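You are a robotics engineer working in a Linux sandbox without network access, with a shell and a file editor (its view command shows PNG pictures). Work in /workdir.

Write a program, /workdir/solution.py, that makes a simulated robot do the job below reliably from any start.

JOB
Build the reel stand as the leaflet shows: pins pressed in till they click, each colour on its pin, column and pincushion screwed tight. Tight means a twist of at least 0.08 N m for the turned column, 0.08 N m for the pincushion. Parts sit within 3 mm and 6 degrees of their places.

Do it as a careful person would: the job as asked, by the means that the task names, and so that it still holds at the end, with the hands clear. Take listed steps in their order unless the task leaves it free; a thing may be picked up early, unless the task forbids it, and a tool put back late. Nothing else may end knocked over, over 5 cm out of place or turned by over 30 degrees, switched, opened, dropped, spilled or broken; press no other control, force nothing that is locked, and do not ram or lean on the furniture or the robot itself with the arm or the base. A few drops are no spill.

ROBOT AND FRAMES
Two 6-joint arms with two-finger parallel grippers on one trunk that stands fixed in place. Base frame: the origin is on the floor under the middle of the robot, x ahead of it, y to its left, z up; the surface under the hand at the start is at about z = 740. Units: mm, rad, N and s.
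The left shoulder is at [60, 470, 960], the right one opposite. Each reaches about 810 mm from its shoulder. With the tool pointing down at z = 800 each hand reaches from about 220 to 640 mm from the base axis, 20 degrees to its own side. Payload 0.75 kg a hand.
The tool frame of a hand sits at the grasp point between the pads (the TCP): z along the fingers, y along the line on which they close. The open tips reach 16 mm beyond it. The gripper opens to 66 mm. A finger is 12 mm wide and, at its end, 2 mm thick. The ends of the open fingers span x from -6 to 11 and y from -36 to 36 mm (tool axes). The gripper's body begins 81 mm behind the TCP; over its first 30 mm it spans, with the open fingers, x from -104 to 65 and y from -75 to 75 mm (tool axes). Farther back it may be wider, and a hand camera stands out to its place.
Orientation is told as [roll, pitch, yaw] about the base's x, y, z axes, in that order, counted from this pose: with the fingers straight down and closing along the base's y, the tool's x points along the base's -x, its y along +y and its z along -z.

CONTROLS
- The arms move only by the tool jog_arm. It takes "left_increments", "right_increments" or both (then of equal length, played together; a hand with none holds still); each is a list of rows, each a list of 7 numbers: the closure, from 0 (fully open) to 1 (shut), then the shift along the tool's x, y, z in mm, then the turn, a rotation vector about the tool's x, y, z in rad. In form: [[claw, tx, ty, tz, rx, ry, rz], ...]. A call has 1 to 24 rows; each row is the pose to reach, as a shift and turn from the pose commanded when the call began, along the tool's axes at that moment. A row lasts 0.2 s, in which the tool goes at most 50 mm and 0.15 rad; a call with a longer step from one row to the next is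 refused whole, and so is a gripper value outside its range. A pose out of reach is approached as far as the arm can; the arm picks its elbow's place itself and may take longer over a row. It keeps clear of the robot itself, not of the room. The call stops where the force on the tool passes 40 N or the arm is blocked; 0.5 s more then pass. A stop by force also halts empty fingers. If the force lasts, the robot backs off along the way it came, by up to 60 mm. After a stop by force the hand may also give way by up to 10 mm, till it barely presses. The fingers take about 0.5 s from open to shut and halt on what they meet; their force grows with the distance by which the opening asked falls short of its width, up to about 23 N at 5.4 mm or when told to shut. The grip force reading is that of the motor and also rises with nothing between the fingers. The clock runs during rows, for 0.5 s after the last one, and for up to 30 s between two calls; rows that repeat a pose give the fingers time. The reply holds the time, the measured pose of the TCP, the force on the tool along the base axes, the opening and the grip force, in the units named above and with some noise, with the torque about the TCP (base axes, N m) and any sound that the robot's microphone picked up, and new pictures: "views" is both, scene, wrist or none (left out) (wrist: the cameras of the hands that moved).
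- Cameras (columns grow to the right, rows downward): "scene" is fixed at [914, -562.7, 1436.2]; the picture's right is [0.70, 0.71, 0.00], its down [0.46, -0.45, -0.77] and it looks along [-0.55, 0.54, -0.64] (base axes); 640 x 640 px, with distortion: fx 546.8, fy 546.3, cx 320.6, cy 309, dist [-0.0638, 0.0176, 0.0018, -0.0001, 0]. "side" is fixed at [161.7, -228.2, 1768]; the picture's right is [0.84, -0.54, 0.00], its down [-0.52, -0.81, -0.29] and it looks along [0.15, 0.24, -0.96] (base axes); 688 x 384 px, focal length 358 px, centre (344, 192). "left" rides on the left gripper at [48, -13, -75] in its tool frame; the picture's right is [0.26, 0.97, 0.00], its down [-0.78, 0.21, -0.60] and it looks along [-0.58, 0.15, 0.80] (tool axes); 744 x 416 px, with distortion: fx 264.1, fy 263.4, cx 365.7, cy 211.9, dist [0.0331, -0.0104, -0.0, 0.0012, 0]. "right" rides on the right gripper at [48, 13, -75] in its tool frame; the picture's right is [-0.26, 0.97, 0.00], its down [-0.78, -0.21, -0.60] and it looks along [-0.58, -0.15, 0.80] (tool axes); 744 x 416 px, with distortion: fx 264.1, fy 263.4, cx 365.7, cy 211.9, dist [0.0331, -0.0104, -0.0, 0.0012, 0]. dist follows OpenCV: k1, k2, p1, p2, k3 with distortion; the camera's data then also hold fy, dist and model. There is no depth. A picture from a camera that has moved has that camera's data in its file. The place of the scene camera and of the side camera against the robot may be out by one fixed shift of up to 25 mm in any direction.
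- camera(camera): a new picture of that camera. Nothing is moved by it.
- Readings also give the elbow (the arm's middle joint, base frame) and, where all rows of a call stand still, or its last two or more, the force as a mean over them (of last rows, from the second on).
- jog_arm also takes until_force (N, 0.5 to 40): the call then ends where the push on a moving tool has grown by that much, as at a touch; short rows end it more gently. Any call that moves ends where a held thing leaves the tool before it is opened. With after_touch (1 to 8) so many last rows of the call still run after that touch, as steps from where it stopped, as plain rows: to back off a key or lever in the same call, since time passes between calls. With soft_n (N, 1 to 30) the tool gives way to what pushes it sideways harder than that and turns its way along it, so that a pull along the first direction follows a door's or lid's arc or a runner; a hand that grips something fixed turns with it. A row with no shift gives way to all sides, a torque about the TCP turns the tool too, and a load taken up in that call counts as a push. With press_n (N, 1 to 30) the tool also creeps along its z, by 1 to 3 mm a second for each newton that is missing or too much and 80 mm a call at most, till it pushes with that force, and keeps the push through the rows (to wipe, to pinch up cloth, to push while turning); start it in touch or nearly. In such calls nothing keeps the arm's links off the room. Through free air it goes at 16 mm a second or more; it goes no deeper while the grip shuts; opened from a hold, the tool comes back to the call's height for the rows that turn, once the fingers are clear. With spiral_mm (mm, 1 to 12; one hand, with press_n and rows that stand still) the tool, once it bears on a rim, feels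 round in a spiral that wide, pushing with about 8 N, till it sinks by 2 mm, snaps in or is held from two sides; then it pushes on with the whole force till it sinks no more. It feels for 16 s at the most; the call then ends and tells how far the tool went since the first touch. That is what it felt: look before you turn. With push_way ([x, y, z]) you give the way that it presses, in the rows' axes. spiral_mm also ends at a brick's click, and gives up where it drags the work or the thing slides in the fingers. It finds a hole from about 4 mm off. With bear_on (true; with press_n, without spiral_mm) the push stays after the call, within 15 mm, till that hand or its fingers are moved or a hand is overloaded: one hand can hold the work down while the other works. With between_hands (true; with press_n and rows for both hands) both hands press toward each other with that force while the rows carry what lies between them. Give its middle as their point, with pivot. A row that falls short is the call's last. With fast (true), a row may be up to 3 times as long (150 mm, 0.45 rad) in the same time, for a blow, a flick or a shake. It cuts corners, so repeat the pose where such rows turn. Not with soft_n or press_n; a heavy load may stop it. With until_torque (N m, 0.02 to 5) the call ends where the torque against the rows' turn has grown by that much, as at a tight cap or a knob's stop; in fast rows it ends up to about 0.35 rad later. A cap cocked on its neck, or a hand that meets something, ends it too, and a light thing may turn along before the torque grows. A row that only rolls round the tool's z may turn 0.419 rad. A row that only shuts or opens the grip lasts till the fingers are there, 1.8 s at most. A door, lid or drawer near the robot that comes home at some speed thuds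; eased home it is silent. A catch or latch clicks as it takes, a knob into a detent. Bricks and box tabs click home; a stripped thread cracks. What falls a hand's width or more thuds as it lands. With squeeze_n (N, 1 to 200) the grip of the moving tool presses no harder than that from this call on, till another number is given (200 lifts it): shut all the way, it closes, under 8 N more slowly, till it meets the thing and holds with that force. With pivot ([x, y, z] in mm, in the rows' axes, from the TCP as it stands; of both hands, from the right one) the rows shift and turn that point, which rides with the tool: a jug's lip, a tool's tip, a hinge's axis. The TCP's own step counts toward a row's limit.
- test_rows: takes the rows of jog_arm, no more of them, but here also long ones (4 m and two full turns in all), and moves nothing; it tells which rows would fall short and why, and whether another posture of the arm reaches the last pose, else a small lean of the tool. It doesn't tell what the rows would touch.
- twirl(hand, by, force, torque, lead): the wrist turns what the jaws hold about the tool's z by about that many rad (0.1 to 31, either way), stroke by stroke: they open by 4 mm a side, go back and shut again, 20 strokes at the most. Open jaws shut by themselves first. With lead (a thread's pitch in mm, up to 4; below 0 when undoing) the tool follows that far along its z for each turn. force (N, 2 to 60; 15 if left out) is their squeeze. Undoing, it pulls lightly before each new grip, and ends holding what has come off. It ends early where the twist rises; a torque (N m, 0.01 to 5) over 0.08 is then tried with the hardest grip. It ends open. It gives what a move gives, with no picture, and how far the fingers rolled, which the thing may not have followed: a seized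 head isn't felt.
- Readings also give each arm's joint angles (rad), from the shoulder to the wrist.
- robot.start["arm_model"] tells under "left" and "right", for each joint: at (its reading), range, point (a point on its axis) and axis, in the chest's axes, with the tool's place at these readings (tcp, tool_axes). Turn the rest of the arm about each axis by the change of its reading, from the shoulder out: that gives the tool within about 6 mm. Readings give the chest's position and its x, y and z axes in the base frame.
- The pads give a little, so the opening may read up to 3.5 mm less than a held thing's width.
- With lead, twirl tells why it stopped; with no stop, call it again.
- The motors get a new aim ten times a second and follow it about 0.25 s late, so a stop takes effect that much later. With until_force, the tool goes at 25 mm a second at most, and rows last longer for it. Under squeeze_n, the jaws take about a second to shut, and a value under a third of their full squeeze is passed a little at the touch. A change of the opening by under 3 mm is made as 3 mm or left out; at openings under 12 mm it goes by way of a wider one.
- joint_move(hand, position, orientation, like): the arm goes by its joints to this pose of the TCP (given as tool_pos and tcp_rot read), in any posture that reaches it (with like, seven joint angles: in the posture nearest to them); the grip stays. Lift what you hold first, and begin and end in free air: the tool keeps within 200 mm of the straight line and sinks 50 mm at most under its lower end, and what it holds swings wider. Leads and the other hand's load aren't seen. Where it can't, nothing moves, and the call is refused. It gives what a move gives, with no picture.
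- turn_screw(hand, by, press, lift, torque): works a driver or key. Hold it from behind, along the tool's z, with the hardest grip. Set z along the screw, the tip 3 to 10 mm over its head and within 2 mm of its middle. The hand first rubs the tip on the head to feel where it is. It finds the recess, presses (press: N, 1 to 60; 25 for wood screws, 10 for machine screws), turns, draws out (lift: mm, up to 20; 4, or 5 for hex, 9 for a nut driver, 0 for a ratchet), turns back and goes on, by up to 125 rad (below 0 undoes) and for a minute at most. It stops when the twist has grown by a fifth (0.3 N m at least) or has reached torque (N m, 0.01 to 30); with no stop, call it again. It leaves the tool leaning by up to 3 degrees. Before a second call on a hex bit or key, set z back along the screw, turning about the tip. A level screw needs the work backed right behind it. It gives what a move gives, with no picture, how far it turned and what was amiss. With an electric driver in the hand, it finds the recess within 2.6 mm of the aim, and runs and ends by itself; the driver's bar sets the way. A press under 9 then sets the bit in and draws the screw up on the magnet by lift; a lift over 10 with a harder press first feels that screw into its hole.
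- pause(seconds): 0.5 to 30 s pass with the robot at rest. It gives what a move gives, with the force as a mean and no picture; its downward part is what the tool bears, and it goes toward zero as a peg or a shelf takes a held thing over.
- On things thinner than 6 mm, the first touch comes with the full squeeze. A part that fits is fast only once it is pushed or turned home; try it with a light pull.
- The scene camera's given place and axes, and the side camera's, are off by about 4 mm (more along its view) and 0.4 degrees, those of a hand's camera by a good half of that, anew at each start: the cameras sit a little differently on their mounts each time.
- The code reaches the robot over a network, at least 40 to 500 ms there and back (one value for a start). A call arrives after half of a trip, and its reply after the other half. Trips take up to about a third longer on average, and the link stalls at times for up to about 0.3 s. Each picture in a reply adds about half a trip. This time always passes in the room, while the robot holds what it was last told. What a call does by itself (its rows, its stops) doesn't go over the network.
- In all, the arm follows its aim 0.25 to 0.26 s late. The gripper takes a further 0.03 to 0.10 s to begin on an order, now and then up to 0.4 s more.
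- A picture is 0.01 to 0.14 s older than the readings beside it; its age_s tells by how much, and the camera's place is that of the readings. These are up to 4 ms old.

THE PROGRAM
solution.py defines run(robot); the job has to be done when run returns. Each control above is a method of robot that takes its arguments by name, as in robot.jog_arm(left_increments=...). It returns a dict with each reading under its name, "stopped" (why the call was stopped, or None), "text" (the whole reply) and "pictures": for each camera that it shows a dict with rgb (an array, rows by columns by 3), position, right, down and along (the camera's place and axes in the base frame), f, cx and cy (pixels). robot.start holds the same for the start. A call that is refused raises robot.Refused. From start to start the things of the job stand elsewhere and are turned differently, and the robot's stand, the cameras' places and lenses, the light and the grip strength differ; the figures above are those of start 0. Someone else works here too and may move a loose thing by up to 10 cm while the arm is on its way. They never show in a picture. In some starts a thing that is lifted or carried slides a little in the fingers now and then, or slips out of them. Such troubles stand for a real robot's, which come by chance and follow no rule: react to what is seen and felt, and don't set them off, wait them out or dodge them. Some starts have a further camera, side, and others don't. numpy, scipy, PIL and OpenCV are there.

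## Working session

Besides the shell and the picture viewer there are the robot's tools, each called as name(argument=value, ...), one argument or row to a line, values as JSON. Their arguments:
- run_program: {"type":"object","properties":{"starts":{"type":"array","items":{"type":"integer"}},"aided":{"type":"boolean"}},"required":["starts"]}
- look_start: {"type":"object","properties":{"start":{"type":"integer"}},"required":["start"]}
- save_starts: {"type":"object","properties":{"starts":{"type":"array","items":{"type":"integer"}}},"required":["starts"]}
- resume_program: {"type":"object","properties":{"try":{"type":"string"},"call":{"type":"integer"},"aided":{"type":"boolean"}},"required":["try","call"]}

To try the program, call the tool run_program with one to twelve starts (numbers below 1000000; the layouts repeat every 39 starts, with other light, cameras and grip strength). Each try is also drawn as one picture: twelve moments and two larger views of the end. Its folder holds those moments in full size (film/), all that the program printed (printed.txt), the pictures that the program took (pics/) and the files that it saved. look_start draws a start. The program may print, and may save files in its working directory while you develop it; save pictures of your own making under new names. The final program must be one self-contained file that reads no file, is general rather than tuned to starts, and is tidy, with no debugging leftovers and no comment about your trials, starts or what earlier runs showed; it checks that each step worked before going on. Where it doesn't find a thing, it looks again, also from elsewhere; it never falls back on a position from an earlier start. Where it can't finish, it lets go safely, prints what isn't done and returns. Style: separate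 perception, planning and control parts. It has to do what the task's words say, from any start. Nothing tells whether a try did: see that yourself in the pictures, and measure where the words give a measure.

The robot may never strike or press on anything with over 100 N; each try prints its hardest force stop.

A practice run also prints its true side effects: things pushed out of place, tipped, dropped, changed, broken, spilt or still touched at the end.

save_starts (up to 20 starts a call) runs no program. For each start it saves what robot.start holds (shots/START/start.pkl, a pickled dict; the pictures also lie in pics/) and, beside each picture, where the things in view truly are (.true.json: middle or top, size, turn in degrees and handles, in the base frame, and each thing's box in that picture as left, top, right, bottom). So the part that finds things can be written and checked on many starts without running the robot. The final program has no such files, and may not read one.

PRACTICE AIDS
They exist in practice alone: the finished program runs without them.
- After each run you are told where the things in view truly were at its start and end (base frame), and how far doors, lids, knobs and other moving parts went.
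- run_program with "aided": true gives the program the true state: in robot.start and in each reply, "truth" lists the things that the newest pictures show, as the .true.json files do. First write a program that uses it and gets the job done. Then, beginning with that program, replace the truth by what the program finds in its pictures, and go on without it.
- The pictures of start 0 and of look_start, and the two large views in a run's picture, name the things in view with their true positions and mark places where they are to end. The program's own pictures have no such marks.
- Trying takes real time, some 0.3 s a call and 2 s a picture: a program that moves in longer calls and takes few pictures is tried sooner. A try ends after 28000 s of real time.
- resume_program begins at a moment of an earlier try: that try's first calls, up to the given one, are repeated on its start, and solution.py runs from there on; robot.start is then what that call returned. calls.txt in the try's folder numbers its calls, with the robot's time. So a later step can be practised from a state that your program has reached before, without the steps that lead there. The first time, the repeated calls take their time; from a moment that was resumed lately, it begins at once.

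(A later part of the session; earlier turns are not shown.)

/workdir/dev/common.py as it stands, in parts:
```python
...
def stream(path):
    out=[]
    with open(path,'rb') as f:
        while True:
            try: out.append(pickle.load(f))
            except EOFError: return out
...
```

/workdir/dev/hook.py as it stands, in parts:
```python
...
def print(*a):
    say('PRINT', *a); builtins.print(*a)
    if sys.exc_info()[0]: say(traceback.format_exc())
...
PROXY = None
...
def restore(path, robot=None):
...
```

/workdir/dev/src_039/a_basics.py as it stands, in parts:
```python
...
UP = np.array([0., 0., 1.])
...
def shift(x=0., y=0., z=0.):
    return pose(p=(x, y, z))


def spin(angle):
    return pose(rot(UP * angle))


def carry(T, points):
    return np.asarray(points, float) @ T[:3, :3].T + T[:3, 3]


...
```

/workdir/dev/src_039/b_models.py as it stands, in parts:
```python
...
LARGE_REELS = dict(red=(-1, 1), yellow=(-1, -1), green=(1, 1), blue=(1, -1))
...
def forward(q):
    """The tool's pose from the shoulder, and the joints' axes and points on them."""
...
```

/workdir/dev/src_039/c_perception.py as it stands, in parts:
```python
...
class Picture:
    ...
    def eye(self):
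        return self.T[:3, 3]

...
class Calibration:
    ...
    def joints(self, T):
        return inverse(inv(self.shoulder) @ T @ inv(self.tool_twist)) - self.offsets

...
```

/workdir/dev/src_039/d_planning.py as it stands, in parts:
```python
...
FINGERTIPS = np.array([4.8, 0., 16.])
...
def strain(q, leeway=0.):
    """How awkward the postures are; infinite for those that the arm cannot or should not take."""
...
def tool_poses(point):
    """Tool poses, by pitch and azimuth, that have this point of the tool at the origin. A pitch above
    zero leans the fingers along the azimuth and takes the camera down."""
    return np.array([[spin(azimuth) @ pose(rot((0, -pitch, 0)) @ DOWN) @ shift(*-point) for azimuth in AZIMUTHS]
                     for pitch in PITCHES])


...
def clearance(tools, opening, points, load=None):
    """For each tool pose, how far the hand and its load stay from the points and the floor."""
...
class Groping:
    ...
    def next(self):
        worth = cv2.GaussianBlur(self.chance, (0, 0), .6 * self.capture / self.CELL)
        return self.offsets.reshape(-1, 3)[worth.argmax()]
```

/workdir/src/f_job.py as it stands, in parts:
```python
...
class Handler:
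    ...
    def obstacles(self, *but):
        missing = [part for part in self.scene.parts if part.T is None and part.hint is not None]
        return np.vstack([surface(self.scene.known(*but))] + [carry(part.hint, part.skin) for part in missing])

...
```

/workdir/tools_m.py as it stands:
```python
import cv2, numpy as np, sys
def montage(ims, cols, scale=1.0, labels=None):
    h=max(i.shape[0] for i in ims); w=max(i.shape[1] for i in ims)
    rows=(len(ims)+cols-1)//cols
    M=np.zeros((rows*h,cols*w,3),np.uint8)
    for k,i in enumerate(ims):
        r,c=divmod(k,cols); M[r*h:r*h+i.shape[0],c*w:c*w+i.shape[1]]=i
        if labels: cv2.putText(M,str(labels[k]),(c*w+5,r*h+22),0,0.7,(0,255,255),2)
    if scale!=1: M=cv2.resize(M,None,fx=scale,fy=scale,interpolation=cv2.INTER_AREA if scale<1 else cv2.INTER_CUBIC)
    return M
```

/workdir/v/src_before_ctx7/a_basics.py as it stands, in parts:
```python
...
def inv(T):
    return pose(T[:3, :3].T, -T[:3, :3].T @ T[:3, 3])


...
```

```bash
cd /workdir; ls -lt --time-style=+%H:%M dev/*.py | awk '{print $6,$7}' | tr '\n' ' '; echo; ls -ld --time-style=+%H:%M runs/02[5-9]* runs/03[0-4]* | awk '{print $6,$7}' | tr '\n' ' '; for f in y1 y2 y4 y5 z1; do echo; echo "#### $f"; head -c 1800 dev/$f.py; done
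```

```text
21:19 dev/pinlog.py 21:19 dev/hook.py 21:17 dev/z1.py 21:14 dev/hp9.py 21:14 dev/tp.py 21:12 dev/hp4.py 21:11 dev/hp8.py 21:07 dev/hp7.py 21:02 dev/hp6.py 21:01 dev/hp5.py 20:58 dev/wga.py 20:41 dev/wg1.py 20:38 dev/hp3.py 20:38 dev/hpc.py 20:37 dev/hp2.py 20:36 dev/hp1.py 20:34 dev/ps2.py 20:34 dev/ps1.py 20:22 dev/cap.py 20:22 dev/solution_035.py 18:32 dev/p306b.py 18:31 dev/sup.py 18:30 dev/p306.py 18:19 dev/y5.py 17:53 dev/stop_column.py 17:52 dev/y3.py 17:42 dev/y4.py 17:10 dev/sw1.py 17:08 dev/gf.py 17:02 dev/y2.py 17:01 dev/lean1.py 16:44 dev/y1.py 16:12 dev/mont.py 15:08 dev/t_leaflet.py 14:05 dev/t_turn.py 13:59 dev/t_thim.py 13:57 dev/t_quarter.py 12:37 dev/plans.py 12:37 dev/mock.py 12:25 dev/x7.py 11:45 dev/common.py 11:40 dev/names.py 11:40 dev/x6.py 11:39 dev/fb.py 11:28 dev/drift.py 11:24 dev/sv2.py 11:22 dev/th2.py 11:21 dev/th1.py 11:17 dev/sv5.py 11:12 dev/sv4.py 11:11 dev/sv3.py 11:08 dev/sv1.py 11:08 dev/sv.py 11:06 dev/jumps.py 11:04 dev/lf2.py 11:02 dev/tk1.py 11:02 dev/replay.py 10:59 dev/pins.py 10:58 dev/carries.py 10:57 dev/edit.py 10:52 dev/side.py 10:51 dev/v2.py 10:50 dev/ba2.py 10:48 dev/tr.py 10:46 dev/v1.py 10:10 dev/x5.py 09:47 dev/q3.py 09:38 dev/r4.py 09:38 dev/r3.py 09:37 dev/r2.py 09:36 dev/strokes.py 08:02 dev/x4.py 07:52 dev/g6.py 07:49 dev/s2.py 07:48 dev/s1.py 07:47 dev/g5.py 07:47 dev/g4.py 07:43 dev/x3.py 07:36 dev/x1.py 07:28 dev/g3.py 07:26 dev/g2.py 07:26 dev/g1.py 07:23 dev/x2.py 07:11 dev/p2.py 07:10 dev/lf.py 07:09 dev/r1.py 07:07 dev/q2.py 07:06 dev/q1.py 06:52 dev/p1.py 06:43 dev/c1.py 06:43 dev/f5.py 06:40 dev/e2.py 06:39 dev/e1.py 06:31 dev/k1.py 06:29 dev/f4.py 06:28 dev/f3.py 06:27 dev/f2.py 06:27 dev/f1.py 06:24 dev/kerr2.py 06:24 dev/kerr.py 06:21 dev/ve.py 06:21 dev/geo.py 06:20 dev/t2.py 06:17 dev/ba.py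 06:16 dev/t1.py 06:16 dev/data.py 06:07 dev/fric.py 06:05 dev/lib1.py 05:58 dev/lib0.py 
16:21 runs/025_start273 16:20 runs/025_start284 16:21 runs/025_start302 16:20 runs/025_start304 16:33 runs/026_start273 16:33 runs/026_start284 16:41 runs/026_start302 16:35 runs/026_start304 16:58 runs/027_start284 17:07 runs/028_start284 17:22 runs/029_start198 17:23 runs/029_start250 17:40 runs/030_start250 17:38 runs/030_start259 17:37 runs/030_start304 17:49 runs/031_start284 18:09 runs/032_start221 18:16 runs/032_start259 18:06 runs/032_start302 18:10 runs/032_start304 18:27 runs/033_start284 19:25 runs/034_start198 19:28 runs/034_start259 19:29 runs/034_start304 19:25 runs/034_start306 19:22 runs/034_start310 19:28 runs/034_start311 19:25 runs/034_start313 19:21 runs/034_start314 19:23 runs/034_start317 19:22 runs/034_start318 19:25 runs/034_start320 19:28 runs/034_start321 
#### y1
def experiment(robot):
    b = restore('/workdir/runs/026_start284/state/0141.pkl'); sc = b.scene
    arm = b.arms[1]; arm.wanted = arm.q; arm.retreat(20 * UP)
    pin = next(p for p, pl in b.places.items() if pl is b.sockets['blue'])
    hold = plan_press(carry(pin.T, UP * pin.height), [arm], b.obstacles(pin))
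    def over(h, dy=0): return pose(hold.tool[:3, :3], carry(pin.T, UP * pin.height) + UP * h) @ shift(*-FINGERTIPS) @ shift(y=dy)
    def gap(): return (hold.tool[:3, :3].T @ (carry(arm.tool, FINGERTIPS) - carry(pin.T, UP * pin.height))).round(1)
    b.travel_to(arm, over(18), 0.); b.sight(arm, pin)
    for opening, dys in ((0, (0, 1, -1, 2, -2, 3, -3)), (4, (0, 1, -1, 2, -2, 3, -3)), (3, (0, 1.5, -1.5)), (5, (0, 1.5, -1.5))):
        arm.glide(over(15)); arm.hold(12.); arm.hold(float(opening), look=True); b.sight(arm, pin)
        for dy in dys:
            arm.approach(over(3, dy), 10 * UP); g = [gap()]
            while True:
                borne = arm.lower(3, expected=gap()[2] > -1.5); g.append(gap())
                if borne or gap()[2] > 6: break
            o = arm.opening; arm.wanted = arm.q; p = []
            if gap()[2] < 6:
                for f in (10, 16):
                    arm.push(-UP * f); p.append((gap(), arm.opening))
                    if gap()[2] > 6: break
            say('RESULT', opening, dy, 'down', *g, o, 'push', *[f'{a}{c}' for a, c in p])
            arm.push(np.zeros(3)); arm.glide(over(12))

#### y2

def experiment(robot):
    b = restore('/workdir/runs/026_start284/state/0141.pkl'); sc = b.scene
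    arm = b.arms[1]; arm.wanted = arm.q; arm.retreat(20 * UP); arm.troubled = []
    socket = b.sockets['green']
    pin = next(p for p, pl in b.places.items() if pl is socket)
    hold = plan_press(carry(pin.T, UP * pin.height), [arm], b.obstacles(pin))
    def over(h, dx=0, dy=0): return pose(hold.tool[:3, :3], carry(pin.T, UP * pin.height) + UP * h) @ shift(*-FINGERTIPS) @ shift(x=dx, y=dy)
    def gap(): return (carry(arm.tool, FINGERTIPS) - carry(pin.T, UP * pin.height)).round(1)
    b.travel_to(arm, over(18), 20.); b.sight(arm, pin)
    for depth, dy in ((10, 0), (10, 1.5), (10, -1.5), (2, 0), (2, 1.5), (20, 0), (20, -1.5)):
        arm.glide(over(10), look=True); b.sight(arm, pin)
        for _ in range(2): arm.approach(over(-depth, 0, dy), 10 * UP)
        g0 = gap(); arm.hold(0., look=True, squeeze_n=200.); g1 = gap(); t1 = pin_truth(arm.tool[:3, 3])[-28:]
        o = arm.opening; arm.wanted = arm.q; p = []
        for f in range(6, 31, 3):
            arm.push(-UP * f, look=True); p.append(f'\n     {f} {gap()} F{arm.reply["right_contact_force"][2]:.0f} o{arm.opening} {pin_truth(arm.tool[:3, 3])[-28:]}')
            if socket.name in b.done or gap()[2] < g1[2] - 8: break
        say('RESULT', depth, dy, socket.name in b.done, g0, g1, o, arm.reply['right_grasp_force'], t1, *p)
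        arm.relax(20.)
        if socket.name in b.done:
            arm.approach(over(-20), 10 * UP); arm.hold(0., squeeze_n=200.); arm.wanted = arm.q
            for f in range(6, 31, 3):
                arm.push(UP * f)
                if socket.name not in b.done: break
            say('PULL', f, gap(), socket.name in b.done)
            if gap()[2] > -14: say('OUT'); break
            ar
#### y4

def experiment(robot):
    b = restore('/workdir/runs/026_start284/state/0141.pkl'); sc = b.scene
    arm = b.arms[1]; arm.wanted = arm.q; arm.retreat(20 * UP); arm.troubled = []
    socket = b.sockets['green']
    pin = next(p for p, pl in b.places.items() if pl is socket)
    az = np.radians(45); u = np.array([np.cos(az), np.sin(az), 0]); v = np.cross(UP, u); axes = np.c_[u, v, UP]
    def top(): return carry(socket.T, UP * 58.1)
    def gap(point): return (axes.T @ (carry(arm.tool, point) - top())).round(1)
    def tilt(): return pin_truth(top())[-27:]
    def straighten(R):
        def at(h): return pose(R, top() + UP * h) @ shift(*-FINGERTIPS)
        arm.glide(at(12)); arm.hold(20., look=True); sc.see(arm)
        for _ in range(2): arm.approach(at(-14), 10 * UP)
        arm.hold(0., squeeze_n=200.); arm.wanted = arm.q
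        if socket.name in b.done:
            for f in (4, 6, 8):
                if socket.name in b.done: arm.push(UP * f)
        arm.push(-UP * 5)
        arm.relax(20.); arm.glide(at(12), look=True); sc.see(arm)
        return tilt()
    CORNER = np.array([10., 0, 16.])
    for mode, lean, roll, point, opening, offsets in (('notch', 25, 90, FINGERTIPS, 2.8, (0, 1.5, -1.5, 3, -3)), ('corner', 25, 0, CORNER, 0., (0, 1.2, -1.2, 2.4, -2.4))):
        R = rot(UP * az) @ rot((0, -np.radians(lean), 0)) @ rot(UP * np.radians(roll)) @ DOWN
        def over(h, d=0): return pose(R, top() + UP * h + d * u) @ shift(*-point)
        b.travel_to(arm, over(18), 20.); sc.see(arm)
        for d in offsets:
            t0 = straighten(R); arm.hold(opening)
            for _ in range(5):
                arm.approach(over(3, d), 10 * UP)
                if norm(gap(point)[:2] - (d, 0)) < .7: break
            g = [gap(point)]
            while True:
              
#### y5

def experiment(robot):
    b = restore('/workdir/runs/026_start284/state/0141.pkl'); sc = b.scene
    arm = b.arms[1]; arm.wanted = arm.q; arm.retreat(20 * UP); arm.troubled = []
    socket = b.sockets['green']
    pin = next(p for p, pl in b.places.items() if pl is socket)
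    az = np.radians(45); u = np.array([np.cos(az), np.sin(az), 0]); v = np.cross(UP, u); axes = np.c_[u, v, UP]
    def top(): return carry(socket.T, UP * 58.1)
    def gap(point=FINGERTIPS): return (axes.T @ (carry(arm.tool, point) - top())).round(1)
    def tilt(): return pin_truth(top())[-27:]
    def straighten(R):
        def at(h): return pose(R, top() + UP * h) @ shift(*-FINGERTIPS)
        arm.glide(at(12)); arm.hold(20., look=True); sc.see(arm)
        for _ in range(2): arm.approach(at(-14), 10 * UP)
        arm.hold(0., squeeze_n=200.); arm.wanted = arm.q
        if socket.name in b.done:
            for f in (4, 6, 8, 10):
                if socket.name in b.done: arm.push(UP * f)
        arm.push(-UP * 5)
        arm.relax(20.); arm.glide(at(12), look=True); sc.see(arm)
        return tilt()
    for lean, roll, first, lock, offsets in ((25, 90, 6, 16., (0, 1.3, -1.3)), (25, 90, 8, 200., (0, 1.3, -1.3)), (17, 90, 6, 16., (0, 1.3, -1.3))):
        R = rot(UP * az) @ rot((0, -np.radians(lean), 0)) @ rot(UP * np.radians(roll)) @ DOWN
        def over(h, d=0): return pose(R, top() + UP * h + d * u) @ shift(*-FINGERTIPS)
        try: b.travel_to(arm, over(18), 20.); sc.see(arm)
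        except Trouble as t: say('RESULT', t); continue
        for d in offsets:
            t0 = straighten(R); arm.hold(3.2)
            for _ in range(5):
                arm.approach(over(3, d), 10 * UP)
                if norm(gap()[:2] - (d, 0)) < .7: break
            g = [gap(), arm.opening]
            while 
#### z1
exec(open('/workdir/dev/common.py').read())
src=open('/workdir/dev/hook.py').read(); PROXY=None
exec(src[src.index('def restore'):src.index('_attempt = Builder')])
np.set_printoptions(precision=2)
for path in ('037_start221/state/0072','037_start304/state/0178'):
    b=restore(f'/workdir/runs/{path}.pkl'); arm=b.busy; print(arm.in_hand, carry(arm.in_hand,UP*25))
    for place in b.empty_holes():
        s=Station(arm.load,place,[arm],b.obstacles(arm.load),.3,arm.in_hand); n=np.isfinite(s.cost).sum(); s.check()
        print(place.T[:3,3],n,np.isfinite(s.cost).sum(), clearance(s.tools[0,::4],20,b.obstacles(arm.load)), clearance(s.tools[0,::4],20,carry(place.let_go,arm.load.skin)))
    R=arm.in_hand[:3,:3]; print('ortho',np.abs(R@R.T-np.eye(3)).max()*1e6, [np.abs(T[:3,:3]@T[:3,:3].T-np.eye(3)).max()*1e6 for T in (arm.calibration.mount,b.scene.base.T)])
    s=Station(arm.load,b.empty_holes()[1],[arm],b.obstacles(arm.load),.3,arm.in_hand); print(s.joints[0,0,0,::3]); print(s.tools[0,0])
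```

```bash
cd /workdir; sed -n 140,335p src/b_models.py
```

```text
class Part(Body):
    """A round part. Its origin is the middle of its underside and z is its axis.

    The pads take it at grip_height, where it is grip_width across. A two-way part may go either
    end up; a keyed one has to end at one turn about its axis. While it is missing, hint is the pose
    at which it was last seen or suspected.
    """

    def __init__(self, name, solids, grip_height, grip_width, two_way=False, keyed=False):
        super().__init__(name, solids)
        self.radius, self.height = solids[0].profile.max(0)
        self.grip_height, self.grip_width, self.two_way, self.keyed = grip_height, grip_width, two_way, keyed
        self.slim, self.can_lie = self.radius < 5, self.height > 2 * self.radius
        self.shiny, self.hint = (solids[0].colours < 0).any(), None

    @property
    def middle(self):
        return carry(self.T, UP * self.height / 2)

    def flipped(self, T):
        return T @ pose(np.diag([-1., 1., -1.]), UP * self.height)


TABLE_TOP = 740.                        # in the robot's base frame
MAT_X, MAT_Y, MAT_THICKNESS = (-204.5, 114.7), (-379.8, 379.8), 6.
BASE_TOP, BOSS_TOP, STUD_TOP, HOLDER_TOP = 15., 24.7, 27.8, 12.
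SHOULDER_OF_COLUMN, TIER_TOP, PEG_CIRCLE, HUB_TOP = 76.1, 4.7, 36.8, 37.6
BRASS_PEG_TOP, WOODEN_PEG_TOP = 25.3, 17.1
PIN_SEAT, COLUMN_SEAT, TIER_SEAT = 16.1, 16.2, 92.3      # heights of their undersides once they are home
THREAD_PITCH, THREAD_LENGTH = 1., 4.
HOLDERS = [(50, 150 + 55 * k) for k in range(4)]
EASEL_HALF_WIDTH = 212

# The leaflet's plan, as signs of x and y from the middle of the stand.
LARGE_REELS = dict(red=(-1, 1), yellow=(-1, -1), green=(1, 1), blue=(1, -1))
SMALL_REELS = dict(pink=(-1, 1), purple=(-1, -1), orange=(1, -1))
THIMBLE_CORNER = (1, 1)


def socket_at(corner):
    return np.array(corner) * 45.


def peg_at(corner):
    return np.array(corner) * PEG_CIRCLE / np.sqrt(2)


def floor_at(points, border=0.):
    """Height of the stand's base, the mat or the table under the points."""
    x, y = points[..., 0], points[..., 1]
    on_mat = (x > MAT_X[0] - border) & (x < MAT_X[1] + border) & (np.abs(y) < MAT_Y[1] + border)
    on_base = np.maximum(np.abs(x), np.abs(y)) < 70 + border
    return np.where(on_base, BASE_TOP, np.where(on_mat, 0., -MAT_THICKNESS))


def make_board():
    solids = [box(MAT_X, MAT_Y, (-MAT_THICKNESS, 0), 'mat'),
              box((-250, 520), (-900, 900), (-40, -MAT_THICKNESS), 'table', vague=True)]
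    for a, b in LARGE_REELS.values():
        solids += [box((a * 71.1, a * 77.7), (b * 56.8, b * 77.7), (0, 5.8), 'beech'),
                   box((a * 56.8, a * 71.1), (b * 71.1, b * 77.7), (0, 5.8), 'beech')]
    holder = [(9.9, 0, 'beech'), (9.9, HOLDER_TOP, 'beech'), (3.4, HOLDER_TOP, 'dark'), (3.4, .1, 'dark'), (0, .1)]
    return Body('board', solids + [Lathe(holder, at) for at in HOLDERS], pose())


def make_base():
    slab = [(a * r, b * r, z) for a, b in LARGE_REELS.values()
            for r, z in ((69.9, 0), (69.9, BASE_TOP - 1), (69.1, BASE_TOP))]
    stud = [(2.7, BASE_TOP, 'brass'), (2.7, STUD_TOP - .8, 'brass'), (1.9, STUD_TOP, 'brass'), (0, STUD_TOP)]
    boss = [(12.4, BASE_TOP, 'walnut'), (12.4, BOSS_TOP - .4, 'walnut'), (12, BOSS_TOP, 'walnut'),
            (3.33, BOSS_TOP, 'dark'), (3.33, 16, 'dark'), (0, 16)]
    plate = box((-64, -52), (-22.3, 22.3), (BASE_TOP - 1, BASE_TOP + .05), 'brass')
    bosses = [Lathe(boss, socket_at(corner)) for corner in LARGE_REELS.values()]
    return Body('base', [Hull(slab, 'oak'), plate, Lathe(stud)] + bosses, pose())


def make_easel():
    section = (0, -MAT_THICKNESS), (152, 258), (190, -MAT_THICKNESS)
    corners = [(x, y, z) for y in (-EASEL_HALF_WIDTH, EASEL_HALF_WIDTH) for x, z in section]
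    return Body('easel', [Hull(corners, 'paper', vague=True)])


def make_pin(name):
    profile = [(0, 0), (2.3, 0), (3, .7), (3, 53.9), (1.5, 57), (0, 57)]
    return Part(name, [Lathe([(*point, 'polished') for point in profile])], 25, 6)


def make_reel(colour):
    r, h, thread, label_out, label_in, bore, grip = ((16.8, 41.9, 15.7, 14.9, 4.9, 3.4, 31) if colour in LARGE_REELS
                                                     else (11.3, 27.9, 10.2, 9.5, 4.4, 3, 19))
    profile = [(bore, 0, 'beech'), (label_in, 0, colour), (label_out, 0, 'beech'), (r, 0, 'beech'),
               (r, 3.3, 'beech'), (thread, 3.3, colour), (thread, h - 3.3, 'beech'), (r, h - 3.3, 'beech'),
               (r, h, 'beech'), (label_out, h, colour), (label_in, h, 'beech'), (bore, h, 'dark'), (bore, 0)]
    return Part(colour + ' reel', [Lathe(profile)], grip, 2 * r, two_way=True)


def make_column():
    wood = [(0, 0), (13.9, 0), (13.9, 3), (10.8, 9.5), (10.7, 14.4), (8.5, 19.7), (12.25, 30.2), (12.25, 58), (8.9, 66),
            (12.8, 71.2), (12.8, SHOULDER_OF_COLUMN)]
    rod = [(2.85, SHOULDER_OF_COLUMN, 'brass'), (2.85, 122, 'brass'), (1.85, 123, 'brass'), (0, 123)]
    return Part('column', [Lathe([(*point, 'walnut') for point in wood] + rod)], 52, 24.5)


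def make_tier():
    disc = [(0, 0, 'oak'), (51.9, 0, 'oak'), (51.9, TIER_TOP, 'oak'), (10.9, TIER_TOP, 'oak'),
            (10.9, HUB_TOP, 'oak'), (3.45, HUB_TOP, 'dark'), (3.45, 1, 'dark'), (0, 1)]
    brass = [(2.3, TIER_TOP, 'brass'), (2.3, BRASS_PEG_TOP - 1, 'brass'), (1.3, BRASS_PEG_TOP, 'brass'),
             (0, BRASS_PEG_TOP)]
    wooden = [(5.8, TIER_TOP, 'beech'), (5.8, WOODEN_PEG_TOP - .7, 'beech'), (5.1, WOODEN_PEG_TOP, 'beech'),
              (0, WOODEN_PEG_TOP)]
    pegs = [Lathe(brass, peg_at(corner)) for corner in SMALL_REELS.values()] + [Lathe(wooden, peg_at(THIMBLE_CORNER))]
    return Part('upper tier', [Lathe(disc)] + pegs, 26, 22.2, keyed=True)


def make_thimble():
    profile = [(0, 3, 'shade'), (7.3, 3, 'shade'), (7.3, 0, 'mirror'), (9, 0, 'mirror'), (9, 2.1, 'mirror'),
               (8.2, 2.4, 'mirror'), (6.4, 20.2, 'mirror'), (3.6, 21.5, 'mirror'), (0, 22)]
    return Part('thimble', [Lathe(profile)], 14, 15)


def make_cushion():
    profile = [(0, 0, 'walnut'), (10.5, 0, 'walnut'), (10.5, 12, 'walnut'), (23.7, 12, 'walnut'),
               (23.7, 22.4, 'walnut'), (20.9, 22.4, 'velvet'), (22.1, 27, 'velvet'), (20.3, 30.9, 'velvet'),
               (18, 34.9, 'velvet'), (12.5, 37.4, 'velvet'), (0, 40)]
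    return Part('pincushion', [Lathe(profile)], 19.5, 47.4)


# The hand, in the tool frame. A finger's y counts from half the opening.
FULL_OPENING = 66.
PAD = np.array([4., 0., 10.])
DOWN = np.diag([-1., 1., -1.])
FINGER_TIP = [(-1.3, 0, 15.8), (10.5, 0, 16.2), (-1.3, 2.3, 15.5), (8.7, 2.4, 15.5),
              (-24.3, 6.4, -48.4), (-24.3, 27, -46), (21, 27, -46), (22, 6.4, -48)]
FINGER_KNUCKLE = [(16.3 + 11 * np.cos(a), y, -49.5 + 11 * np.sin(a))
                  for a in np.arange(12) * np.pi / 6 for y in (7, 27)]
FINGER_ROOT = list(itertools.product((-26, 18.3), (7, 28), (-81, -47.5)))
FINGER_LINES = np.array([[(9.48, 4.22, 11.29), (15.26, 16.59, -17.33)],
                         [(-2.66, .37, 11.95), (-23.19, 6.04, -45.2)],
                         [(7.33, .1, 16.22), (.95, -.04, 15.95)]])
FINGER = Hull(FINGER_TIP), Hull(FINGER_ROOT + list(itertools.product((28,), (7, 28), (-58, -40))))
PALM = (box((-104, 65), (-75, 75), (-111, -81)), box((30, 65), (-35, 35), (-81, -68)),
        Hull(list(itertools.product((-110, 70), (-75, 75), (-111,))) +
             list(itertools.product((-40, 40), (-45, 45), (-235,)))))
PALM_OUTLINE = np.vstack([np.linspace(*line, 4) for hull in PALM for line in hull.lines])
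OPEN_HAND = np.vstack([PALM_OUTLINE] + [(np.linspace(*line, 8) + (0, FULL_OPENING / 2, 0)) * (1, side, 1)
                                        for hull in FINGER for line in hull.lines for side in (1, -1)])


def make_fingers(opening, tool):
    return Body('fingers', [Hull(np.add(corners, (0, opening / 2, 0)) * (1, side, 1), 'finger', vague=True)
                            for corners in (FINGER_TIP, FINGER_KNUCKLE, FINGER_ROOT) for side in (1, -1)], tool)


def camera_mount(side):
    """The hand camera's nominal pose in the tool frame; side is 1 on the right and -1 on the left."""
    axes = [[-.2561 * side, -.7758, -.5767], [.9667, -.2055 * side, -.1528 * side], [0, -.5966, .8026]]
    return pose(Rotation.from_matrix(axes).as_matrix(), (47.72, 12.63 * side, -75.15))


# The arm, from its shoulder: waist, shoulder, elbow, forearm roll, wrist pitch and wrist roll.
UPPER_ARM, FOREARM, HAND_LENGTH = np.array([59.55, 0, 300]), 300., 199.7
ELBOW_STRAIGHT = np.arctan2(UPPER_ARM[0], UPPER_ARM[2])
FLANGE_TO_TOOL = np.array([[0, 0, 1.], [0, 1, 0], [-1, 0, 0]])
PLATFORM_EDGE = (127., -127.)           # x and z of the front edge of what the arms stand on


def forward(q):
    """The tool's pose from the shoulder, and the joints' axes and points on them."""
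    waist = rot((0, 0, q[0]))
    elbow = waist @ rot((0, q[1], 0)) @ UPPER_ARM
    forearm = waist @ rot((0, q[1] + q[2] - np.pi / 2, 0))
    wrist = elbow + FOREARM * forearm[:, 0]
    hand = forearm @ rot((q[3], 0, 0)) @ rot((0, q[4], 0))
    axes = np.array([UP, waist[:, 1], waist[:, 1], forearm[:, 0], hand[:, 1], hand[:, 0]])
    points = np.array([np.zeros(3), np.zeros(3), elbow, wrist, wrist, wrist])
    return pose(hand @ rot((q[5], 0, 0)) @ FLANGE_TO_TOOL, wrist + HAND_LENGTH * hand[:, 0]), axes, points


def inverse(T):
    """The joints that put the tool at T (one pose or a stack); not numbers where it is out of reach."""
    wrist = T[..., :3, 3] - HAND_LENGTH * T[..., :3, 2]
    upper = norm(UPPER_ARM)
    with np.errstate(invalid='ignore'):
        bend = np.arccos((norm(wrist) ** 2 - upper ** 2 - FOREARM ** 2) / (2 * upper * FOREARM))
    waist = np.arctan2(wrist[..., 1], wrist[..., 0])
    lean = (np.arctan2(norm(wrist[..., :2]), wrist[..., 2]) -
            np.arctan2(FOREARM * np.sin(bend), upper + FOREARM * np.cos(bend)))
    c, s, cw, sw = np.sin(lean + bend), -np.cos(lean + bend), np.cos(waist), np.sin(waist)
    forearm = np.stack([np.stack([cw * c, sw * c, -s], -1), np.stack([-sw, cw, 0 * cw], -1),
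                        np.stack([cw * s, sw * s, c], -1)], -2)
    M = forearm @ T[..., :3, :3] @ FLANGE_TO_TOOL.T
    return np.stack([waist, lean - ELBOW_STRAIGHT, bend + ELBOW_STRAIGHT, np.arctan2(M[..., 1, 0], -M[..., 2, 0]),
                     np.arccos(np.clip(M[..., 0, 0], -1, 1)), np.arctan2(M[..., 0, 1], M[..., 0, 2])], -1)
```

```bash
cd /workdir; cat dev/common.py; ls runs/039_start343/state runs/039_start345/state; cat > dev/z2.py <<'P'
exec(open('/workdir/dev/common.py').read())
src=open('/workdir/dev/hook.py').read(); PROXY=None
exec(src[src.index('def restore'):src.index('_attempt = Builder')])
np.set_printoptions(precision=2)
import glob
def options(top, arms, points, opening, sideways, leeway=0.):
    rolls = (-np.pi / 2, np.pi / 2) if sideways else (0.,)
    tools = np.array([shift(*top) @ tool_poses(np.zeros(3)) @ spin(roll) @ shift(*-FINGERTIPS) for roll in rolls]).reshape(-1,4,4)
    lean = np.arccos(np.clip(-tools[:, 2, 2], -1, 1)); out=[]
    for arm in arms:
        q = np.array([arm.calibration.joints(shift(z=z) @ tools) for z in (-10, 20)])
        cost = strain(q,leeway).max(0) + 3 * np.maximum(tools[:, 2, 0], 0)+ np.where(lean < .82, 10 * lean ** 2, np.inf)
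        for i in np.flatnonzero(np.isfinite(cost)):
            out.append((cost[i],arm.name[0],np.degrees(lean[i]),clearance([shift(z=-6) @ tools[i]], opening, points)[0], np.degrees(np.arctan2(tools[i][1,2],tools[i][0,2]))))
    return sorted(out)
for run in sorted(glob.glob('/workdir/runs/039_start*')):
    fs=sorted(glob.glob(run+'/state/*.pkl'))
    for f in fs:
        b=restore(f)
        if 'green reel' in b.done: break
    print(run[-3:], b.arms[0].calibration.__dict__.keys() if 0 else '', (inv(b.arms[1].calibration.shoulder) if hasattr(b.arms[1].calibration,'shoulder') else np.eye(4))[:3,3])
    for colour in LARGE_REELS:
        s=b.sockets[colour]; pin=next(p for p,pl in b.places.items() if pl is s)
        line=f'  {colour[:3]}'
        for side,op in ((False,20),(True,2.5)):
            o=options(carry(s.T,UP*57),b.arms,b.obstacles(pin,b.scene.reels[colour]),op,side)
            line+=' | '
            for lim in (4,0,-4):
                g=[x for x in o if x[3]>lim]
                line+=f' {g[0][1]}{g[0][2]:.0f}/{g[0][3]:.0f}' if g else ' -'
        print(line)
P
python dev/z2.py
```

```text
import os
os.environ['OMP_NUM_THREADS']=os.environ['OPENBLAS_NUM_THREADS']='1'
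import sys,pickle,glob,json,time
sys.path.insert(0,'/workdir')
from tools_m import montage
for _f in sorted(glob.glob('/workdir/src/[a-z]_*.py')): exec(compile(open(_f).read(),_f,'exec'))
def angle_between(a,b): return float(np.arctan2(norm(np.cross(a,b)),a@b))
def wrap(a): return (a+np.pi)%(2*np.pi)-np.pi
np.set_printoptions(precision=1,suppress=True,linewidth=170)
def truth(s):
    th={}
    for f in glob.glob(f'/workdir/shots/{s%39}/pics/*.true.json'):
        for t in json.load(open(f))['things']: th[(t['name'],tuple(t['centre']))]=t
    return list(th.values())
def centre(s):
    b=[t for t in truth(s) if 'board' in t['name']][0]['centre'];return np.array([b[0]+45,b[1],746])
RUNS=[('006_start1',1),('006_start4',4),('006_start8',8),('006_start13',13),('007_start3',3),('007_start5',5),('007_start12',12),('007_start22',22),('007_start29',29),('007_start38',38)]
def stream(path):
    out=[]
    with open(path,'rb') as f:
        while True:
            try: out.append(pickle.load(f))
            except EOFError: return out
def readq(r,h):
    side=1 if h=='right' else -1
    return inverse(pose(Rotation.from_euler('xyz',r[h+'_tcp_rot']).as_matrix()@DOWN,np.array(r[h+'_tool_pos'])-(60,-470*side,960)))
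runs/039_start343/state:
0000.pkl
0003.pkl
0016.pkl
0066.pkl
0115.pkl
0164.pkl
0198.pkl
0305.pkl
0336.pkl
0353.pkl
0356.pkl
0359.pkl
0362.pkl
0365.pkl
0368.pkl
0371.pkl

runs/039_start345/state:
0000.pkl
0003.pkl
0013.pkl
0061.pkl
0112.pkl
0161.pkl
0194.pkl
0299.pkl
0312.pkl
0331.pkl
0334.pkl
0337.pkl
0340.pkl
0343.pkl
0346.pkl
0349.pkl
334  [ 437.09  484.65 -213.06]
  red |  l5/27 l5/27 l5/27 |  l5/17 l5/17 l5/17
  yel |  r5/27 r5/27 r5/27 |  r5/27 r5/27 r5/27
  gre |  l15/20 l15/20 l15/20 |  l15/10 l15/10 l15/10
  blu |  r20/20 r20/20 r20/20 |  r20/25 r20/25 r20/25
335  [ 435.28  429.5  -213.6 ]
  red |  l10/33 l10/33 l10/33 |  l10/32 l10/32 l10/32
  yel |  r0/21 r0/21 r0/21 |  r0/21 r0/21 r0/21
  gre |  l25/21 l25/21 l25/21 |  l25/27 l25/27 r25/-4
  blu |  r15/20 r15/20 r15/20 |  r10/22 r10/22 r10/22
336  [ 436.42  430.73 -213.98]
  red |  l10/33 l10/33 l10/33 |  l10/32 l10/32 l10/32
  yel |  r0/21 r0/21 r0/21 |  r0/21 r0/21 r0/21
  gre |  l25/21 l25/21 l25/21 |  l20/12 l20/12 l20/12
  blu |  r15/20 r15/20 r15/20 |  r10/22 r10/22 r10/22
337  [ 480.58  383.18 -213.7 ]
  red |  r10/19 r10/19 r10/19 |  r10/9 r10/9 r10/9
  yel |  r0/21 r0/21 r0/21 |  r0/21 r0/21 r0/21
  gre |  r35/4 r35/4 r30/-2 |  r30/7 r30/7 r25/-4
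  blu |  r15/16 r15/16 r15/16 |  r15/19 r15/19 r15/19
338  [ 484.59  382.04 -213.15]
  red |  r10/19 r10/19 r10/19 |  r10/22 r10/22 r10/22
  yel |  r0/21 r0/21 r0/21 |  r0/21 r0/21 r0/21
  gre |  l45/22 r35/4 r30/-2 |  r35/7 r35/7 r25/-4
  blu |  r15/16 r15/16 r15/16 |  r15/6 r15/6 r15/6
339  [ 432.44  281.4  -214.  ]
  red |  r0/19 r0/19 r0/19 |  r0/21 r0/21 r0/21
  yel |  r0/21 r0/21 r0/21 |  r0/21 r0/21 r0/21
  gre |  r5/4 r5/3 r5/3 |  r5/13 r5/13 r5/13
  blu |  r0/17 r0/17 r0/17 |  r0/20 r0/20 r0/20
340  [ 428.41  382.35 -213.39]
  red |  r5/19 r5/19 r5/19 |  r5/18 r5/18 r5/18
  yel |  r0/21 r0/21 r0/21 |  r0/21 r0/21 r0/21
  gre |  r25/4 r20/4 r20/4 |  r15/6 r15/6 r15/6
  blu |  r5/16 r5/16 r5/16 |  r5/8 r5/8 r5/8
341  [ 436.99  427.5  -214.06]
  red |  l10/33 l10/33 l10/33 |  l10/32 l10/32 l10/32
  yel |  r0/21 r0/21 r0/21 |  r0/21 r0/21 r0/21
  gre |  l25/21 l25/21 l25/21 |  l25/14 l25/14 l25/14
  blu |  r10/19 r10/19 r10/19 |  r10/22 r10/22 r10/22
342  [ 491.82  380.15 -214.23]
  red |  r15/20 r15/20 r15/20 |  r10/22 r10/22 r10/22
  yel |  r0/21 r0/21 r0/21 |  r0/21 r0/21 r0/21
  gre |  r35/4 r35/4 r30/-2 |  r35/7 r35/7 r25/-4
  blu |  r15/16 r15/16 r15/16 |  r15/6 r15/6 r15/6
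343  [ 488.11  378.87 -213.6 ]
  red |  r10/19 r10/19 r10/19 |  r10/9 r10/9 r10/9
  yel |  r0/21 r0/21 r0/21 |  r0/21 r0/21 r0/21
  gre |  l45/22 r35/4 r30/-2 |  r35/7 r35/7 r25/-4
  blu |  r15/16 r15/16 r15/16 |  r15/19 r15/19 r15/19
344  [ 436.78  376.48 -213.69]
  red |  r5/19 r5/19 r5/19 |  r5/18 r5/18 r5/18
  yel |  r0/21 r0/21 r0/21 |  r0/21 r0/21 r0/21
  gre |  r25/4 r20/4 r20/4 |  r15/6 r15/6 r15/6
  blu |  r5/16 r5/16 r5/16 |  r5/8 r5/8 r5/8
345  [ 486.21  388.25 -214.17]
  red |  r15/20 r15/20 r15/20 |  r10/9 r10/9 r10/9
  yel |  r0/21 r0/21 r0/21 |  r0/21 r0/21 r0/21
  gre |  l40/23 r40/3 r30/-2 |  r35/7 r35/7 r25/-4
  blu |  r15/16 r15/16 r15/16 |  r15/19 r15/19 r15/19
```

```bash
cd /workdir; cat > dev/z3.py <<'P'
exec(open('/workdir/dev/common.py').read())
np.set_printoptions(precision=1)
run=sys.argv[1]; a,b=map(int,sys.argv[2:4])
calls={c[0]:c for c in stream(f'/workdir/runs/{run}/calls.pkl')}
for m in stream(f'/workdir/runs/{run}/moves.pkl'):
    if a<=m['n']<=b:
        r=calls[m['n']][3]; h=m['name']
        print(m['n'],m['kind'],'q-want',1000*(m['q']-m['path'][-1]),'q-aim',1000*(m['q']-m['aim']),'trim',1000*m['trim'],'want z %.1f z %.1f'%(forward(m['path'][-1])[0][2,3],forward(m['q'])[0][2,3]), 'top %.1f'%max(forward(q)[0][2,3] for q in m['path']))
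P
python dev/z3.py 039_start345 314 331; echo; python dev/z3.py 039_start343 339 353; echo;  python dev/z3.py 039_start337 356 366; ls runs/039_start345/pics | tail -8
```

```text
314 travel q-want [ 1.2  2.7  0.2 -5.9  1.5  3.4] q-aim [ 5.2 12.6 10.2 -6.9  1.5  6.4] trim [0. 0. 0. 0. 0. 0.] want z -137.5 z -139.7 top 41.0
315 approach q-want [-4.7 -0.3  1.3 -5.1 -5.5  1.8] q-aim [-8.7  9.6  3.3 -6.1 -1.5  4.8] trim [0. 0. 0. 0. 0. 0.] want z -169.7 z -170.8 top -140.9
316 approach q-want [ 0.3  3.6  0.1 -0.1  0.6 -3.2] q-aim [-7.3 13.2  3.1 -5.   0.4  1.2] trim [ 3.6  0.3 -1.   3.9  4.3 -1.4] want z -170.0 z -171.9 top -159.9
317 approach q-want [ 0.4 -2.2  0.3 -0.6  1.1 -1.9] q-aim [-7.1  9.1  3.4 -5.5  1.2  1.1] trim [ 3.5 -1.3 -1.1  3.9  4.  -0. ] want z -170.0 z -168.9 top -159.9
319 pick q-want [ 0.4 -0.7  2.4 -2.6 -3.5 -0.9] q-aim [-2.9 36.4  5.6 -6.7 -7.2 -4.5] trim [ 3.4 -0.6 -1.2  4.1  3.6  0.6] want z -163.0 z -163.8 top -163.0
320 pick q-want [ 0.   3.  -0.9  0.  -1.3  0.3] q-aim [-3.4 40.  10.3 -3.1 -4.9 -3.3] trim [ 3.4 -0.6 -1.2  4.1  3.6  0.6] want z -126.5 z -127.9 top -126.5
322 travel q-want [-2.4 -5.9 14.3 -5.3 -8.8  4.1] q-aim [-2.4  7.3 20.3 -5.3 -6.8  4.1] trim [0. 0. 0. 0. 0. 0.] want z -78.8 z -79.4 top -43.4
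323 approach q-want [ 1.1  8.8 -8.2  6.2 10.9 -7. ] q-aim [  5.1  22.1  -6.2   7.2  14.9 -10. ] trim [0. 0. 0. 0. 0. 0.] want z -92.6 z -97.1 top -79.1
324 approach q-want [  0.4   4.8  23.9  -9.2 -17.4  10.8] q-aim [ 5.3 24.8 19.6 -3.4 -5.1  2.4] trim [-0.8 -6.8  6.3 -4.8 -8.4  5.4] want z -92.3 z -103.7 top -79.3
325 approach q-want [ -0.2 -13.5  10.    0.5  -4.9   2.4] q-aim [ 4.9  8.6 12.2  2.2  0.9 -1.3] trim [-1.  -8.9 -0.2 -0.8 -1.8  0.7] want z -92.3 z -86.2 top -79.3
326 new q-want [ -0.7 -12.5  19.   -3.1  -4.1   6.3] q-aim [ 0.3  5.5 24.3 -1.2  0.2  3.3] trim [-1.  -4.8 -3.2 -0.9 -0.3 -0. ] want z -95.4 z -93.9 top -93.0
327 new q-want [-0.3 -8.1  8.9 -1.7  1.8  2.7] q-aim [ 0.7  9.9 14.1  0.2  6.1 -0.2] trim [-1.  -4.8 -3.2 -0.9 -0.3 -0. ] want z -98.4 z -96.5 top -96.1
328 new q-want [ 0.1 -3.5  9.8 -4.7  2.6  6.2] q-aim [ 1.1 14.6 15.  -2.8  6.9  3.2] trim [-1.  -4.8 -3.2 -0.9 -0.3 -0. ] want z -100.5 z -102.4 top -99.3
331 withdraw q-want [-2.8 -6.5 -9.5  6.7  4.7 -2.7] q-aim [-5.9 44.7 -4.3  8.7  9.  -5.7] trim [-1.  -4.8 -3.2 -0.9 -0.3 -0. ] want z -70.7 z -62.9 top -70.7

339 travel q-want [ 1.2  0.6  7.7  5.1 -4.2 -2.1] q-aim [ 5.2  8.4 17.7  6.1 -4.2 -5.1] trim [0. 0. 0. 0. 0. 0.] want z -135.1 z -137.6 top 39.3
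340 approach q-want [ 0.   4.8 -3.1  0.5 -8.4  3.7] q-aim [ 4.  12.5 -1.1  1.5 -4.4  0.7] trim [0. 0. 0. 0. 0. 0.] want z -167.7 z -170.1 top -138.5
341 approach q-want [-0.4 -1.4 -2.1  1.8  2.2 -3.1] q-aim [ 3.6 10.  -2.5  3.2 -0.3 -3.3] trim [-0.  -3.7  2.4 -0.4  6.5 -2.9] want z -167.5 z -166.5 top -157.4
343 pick q-want [ 0.4 -0.2  7.  -0.6 -6.7  1.6] q-aim [  0.2  31.1   5.7  -0.4 -12.2   6.1] trim [ 0.2 -3.1  3.3 -1.2  5.5 -1.5] want z -161.0 z -162.7 top -161.0
344 pick q-want [ 1.   0.4  3.4  0.9 -2.   1. ] q-aim [ 0.8 31.8 10.1  1.1 -7.5  5.5] trim [ 0.2 -3.1  3.3 -1.2  5.5 -1.5] want z -124.6 z -125.7 top -124.6
345 travel q-want [-2.9 -5.2 20.3  0.  -8.4  1.4] q-aim [-2.9  8.  26.3  0.  -6.4  1.4] trim [0. 0. 0. 0. 0. 0.] want z -80.7 z -84.6 top -45.2
346 approach q-want [ 2.  -1.   2.1  0.1  2.6  1. ] q-aim [ 6.  12.2  4.1  1.1  6.6  4. ] trim [0. 0. 0. 0. 0. 0.] want z -93.9 z -94.5 top -80.8
347 approach q-want [-0.5  4.6  6.1 -3.8 -0.8 -2.6] q-aim [ 5.1 17.   9.8 -2.8  5.2  1.2] trim [-1.6  0.7 -1.7 -0.  -2.  -0.8] want z -93.8 z -99.7 top -80.8
348 approach q-want [ -0.6   5.9 -17.6   7.7   4.4  -2.8] q-aim [  4.8  20.4 -11.3   7.1  10.   -0.2] trim [-1.3 -1.2 -4.3  1.6 -1.6  0.4] want z -93.8 z -91.1 top -80.8
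349 approach q-want [-0.8 -3.1  6.2  5.8 -3.5 -2.9] q-aim [ 4.3 13.1  8.   7.5  3.5 -1.1] trim [-1.2 -3.   0.2 -0.7 -3.   1.2] want z -93.8 z -93.8 top -80.8
350 new q-want [-1.7  2.5  5.9  4.5  1.7 -7.2] q-aim [-0.7 17.8  9.5  6.9  7.6 -9.3] trim [-0.9 -2.1 -1.6 -2.5 -1.9  2.1] want z -96.8 z -101.5 top -94.5
353 withdraw q-want [-0.6 -3.8 -0.3 -0.4 -7.1 -0.1] q-aim [ 0.3 44.5  3.4  3.1 -1.2 -5.2] trim [-0.9 -2.1 -1.6 -2.5 -1.9  2.1] want z -69.3 z -65.5 top -69.3

356 pick q-want [ 0.3 -3.9 12.   3.5 -7.4 -6.6] q-aim [-1.3 31.1 13.4 -1.9 -9.2 -7.3] trim [ 1.6 -0.2  0.6  6.5  1.8 -2.3] want z -124.5 z -125.4 top -124.5
358 travel q-want [ 2.2 -5.   7.3 -5.7  0.3  2.4] q-aim [ 2.2  8.2 13.3 -5.7  2.3  2.4] trim [0. 0. 0. 0. 0. 0.] want z -93.8 z -93.4 top -58.8
359 approach q-want [ 1.3 -5.8  6.4  1.5  2.9  2.5] q-aim [5.3 7.4 8.4 2.5 6.9 5.5] trim [0. 0. 0. 0. 0. 0.] want z -107.2 z -106.2 top -94.0
360 approach q-want [ -1.5   9.   -1.9  10.    6.4 -11.1] q-aim [ 3.5 17.7  5.  12.1 12.6 -6.2] trim [-1.   4.4 -4.9 -1.1 -2.2 -1.9] want z -107.2 z -113.8 top -94.2
361 approach q-want [ -1.6   6.7 -10.6   1.6   3.1  -0.9] q-aim [ 2.7 19.4 -4.5  8.  12.1 -0.9] trim [-0.3  0.5 -4.1 -5.4 -5.   2.9] want z -107.2 z -107.9 top -94.2
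362 approach q-want [  2.7  -4.4   6.6 -14.4  -2.   12.2] q-aim [ 6.6 10.3  9.5 -7.5  8.  12. ] trim [ 0.2 -1.5 -0.9 -5.9 -5.9  3.2] want z -107.2 z -106.6 top -94.2
363 new q-want [ 2.9 -2.4  4.7 -7.3 -4.1 10.9] q-aim [ 3.6 11.   9.6 -5.7  5.3 11.3] trim [-0.7 -0.2 -2.8 -1.6 -5.4 -0.4] want z -110.2 z -109.9 top -107.9
364 new q-want [ 2.3 -4.2  5.9 -7.1 -2.3  8.9] q-aim [ 3.   9.2 10.8 -5.5  7.   9.4] trim [-0.7 -0.2 -2.8 -1.6 -5.4 -0.4] want z -113.2 z -112.4 top -110.9
365 new q-want [ 1.6  0.6  1.  -6.  -7.3  8.2] q-aim [ 2.3 14.   9.8 -4.3  2.1  8.6] trim [-0.7 -0.2 -2.8 -1.6 -5.4 -0.4] want z -114.7 z -114.5 top -113.8
367_left.json
367_left.png
369_left.json
369_left.png
370_left.json
370_left.png
378_left.json
378_left.png
```

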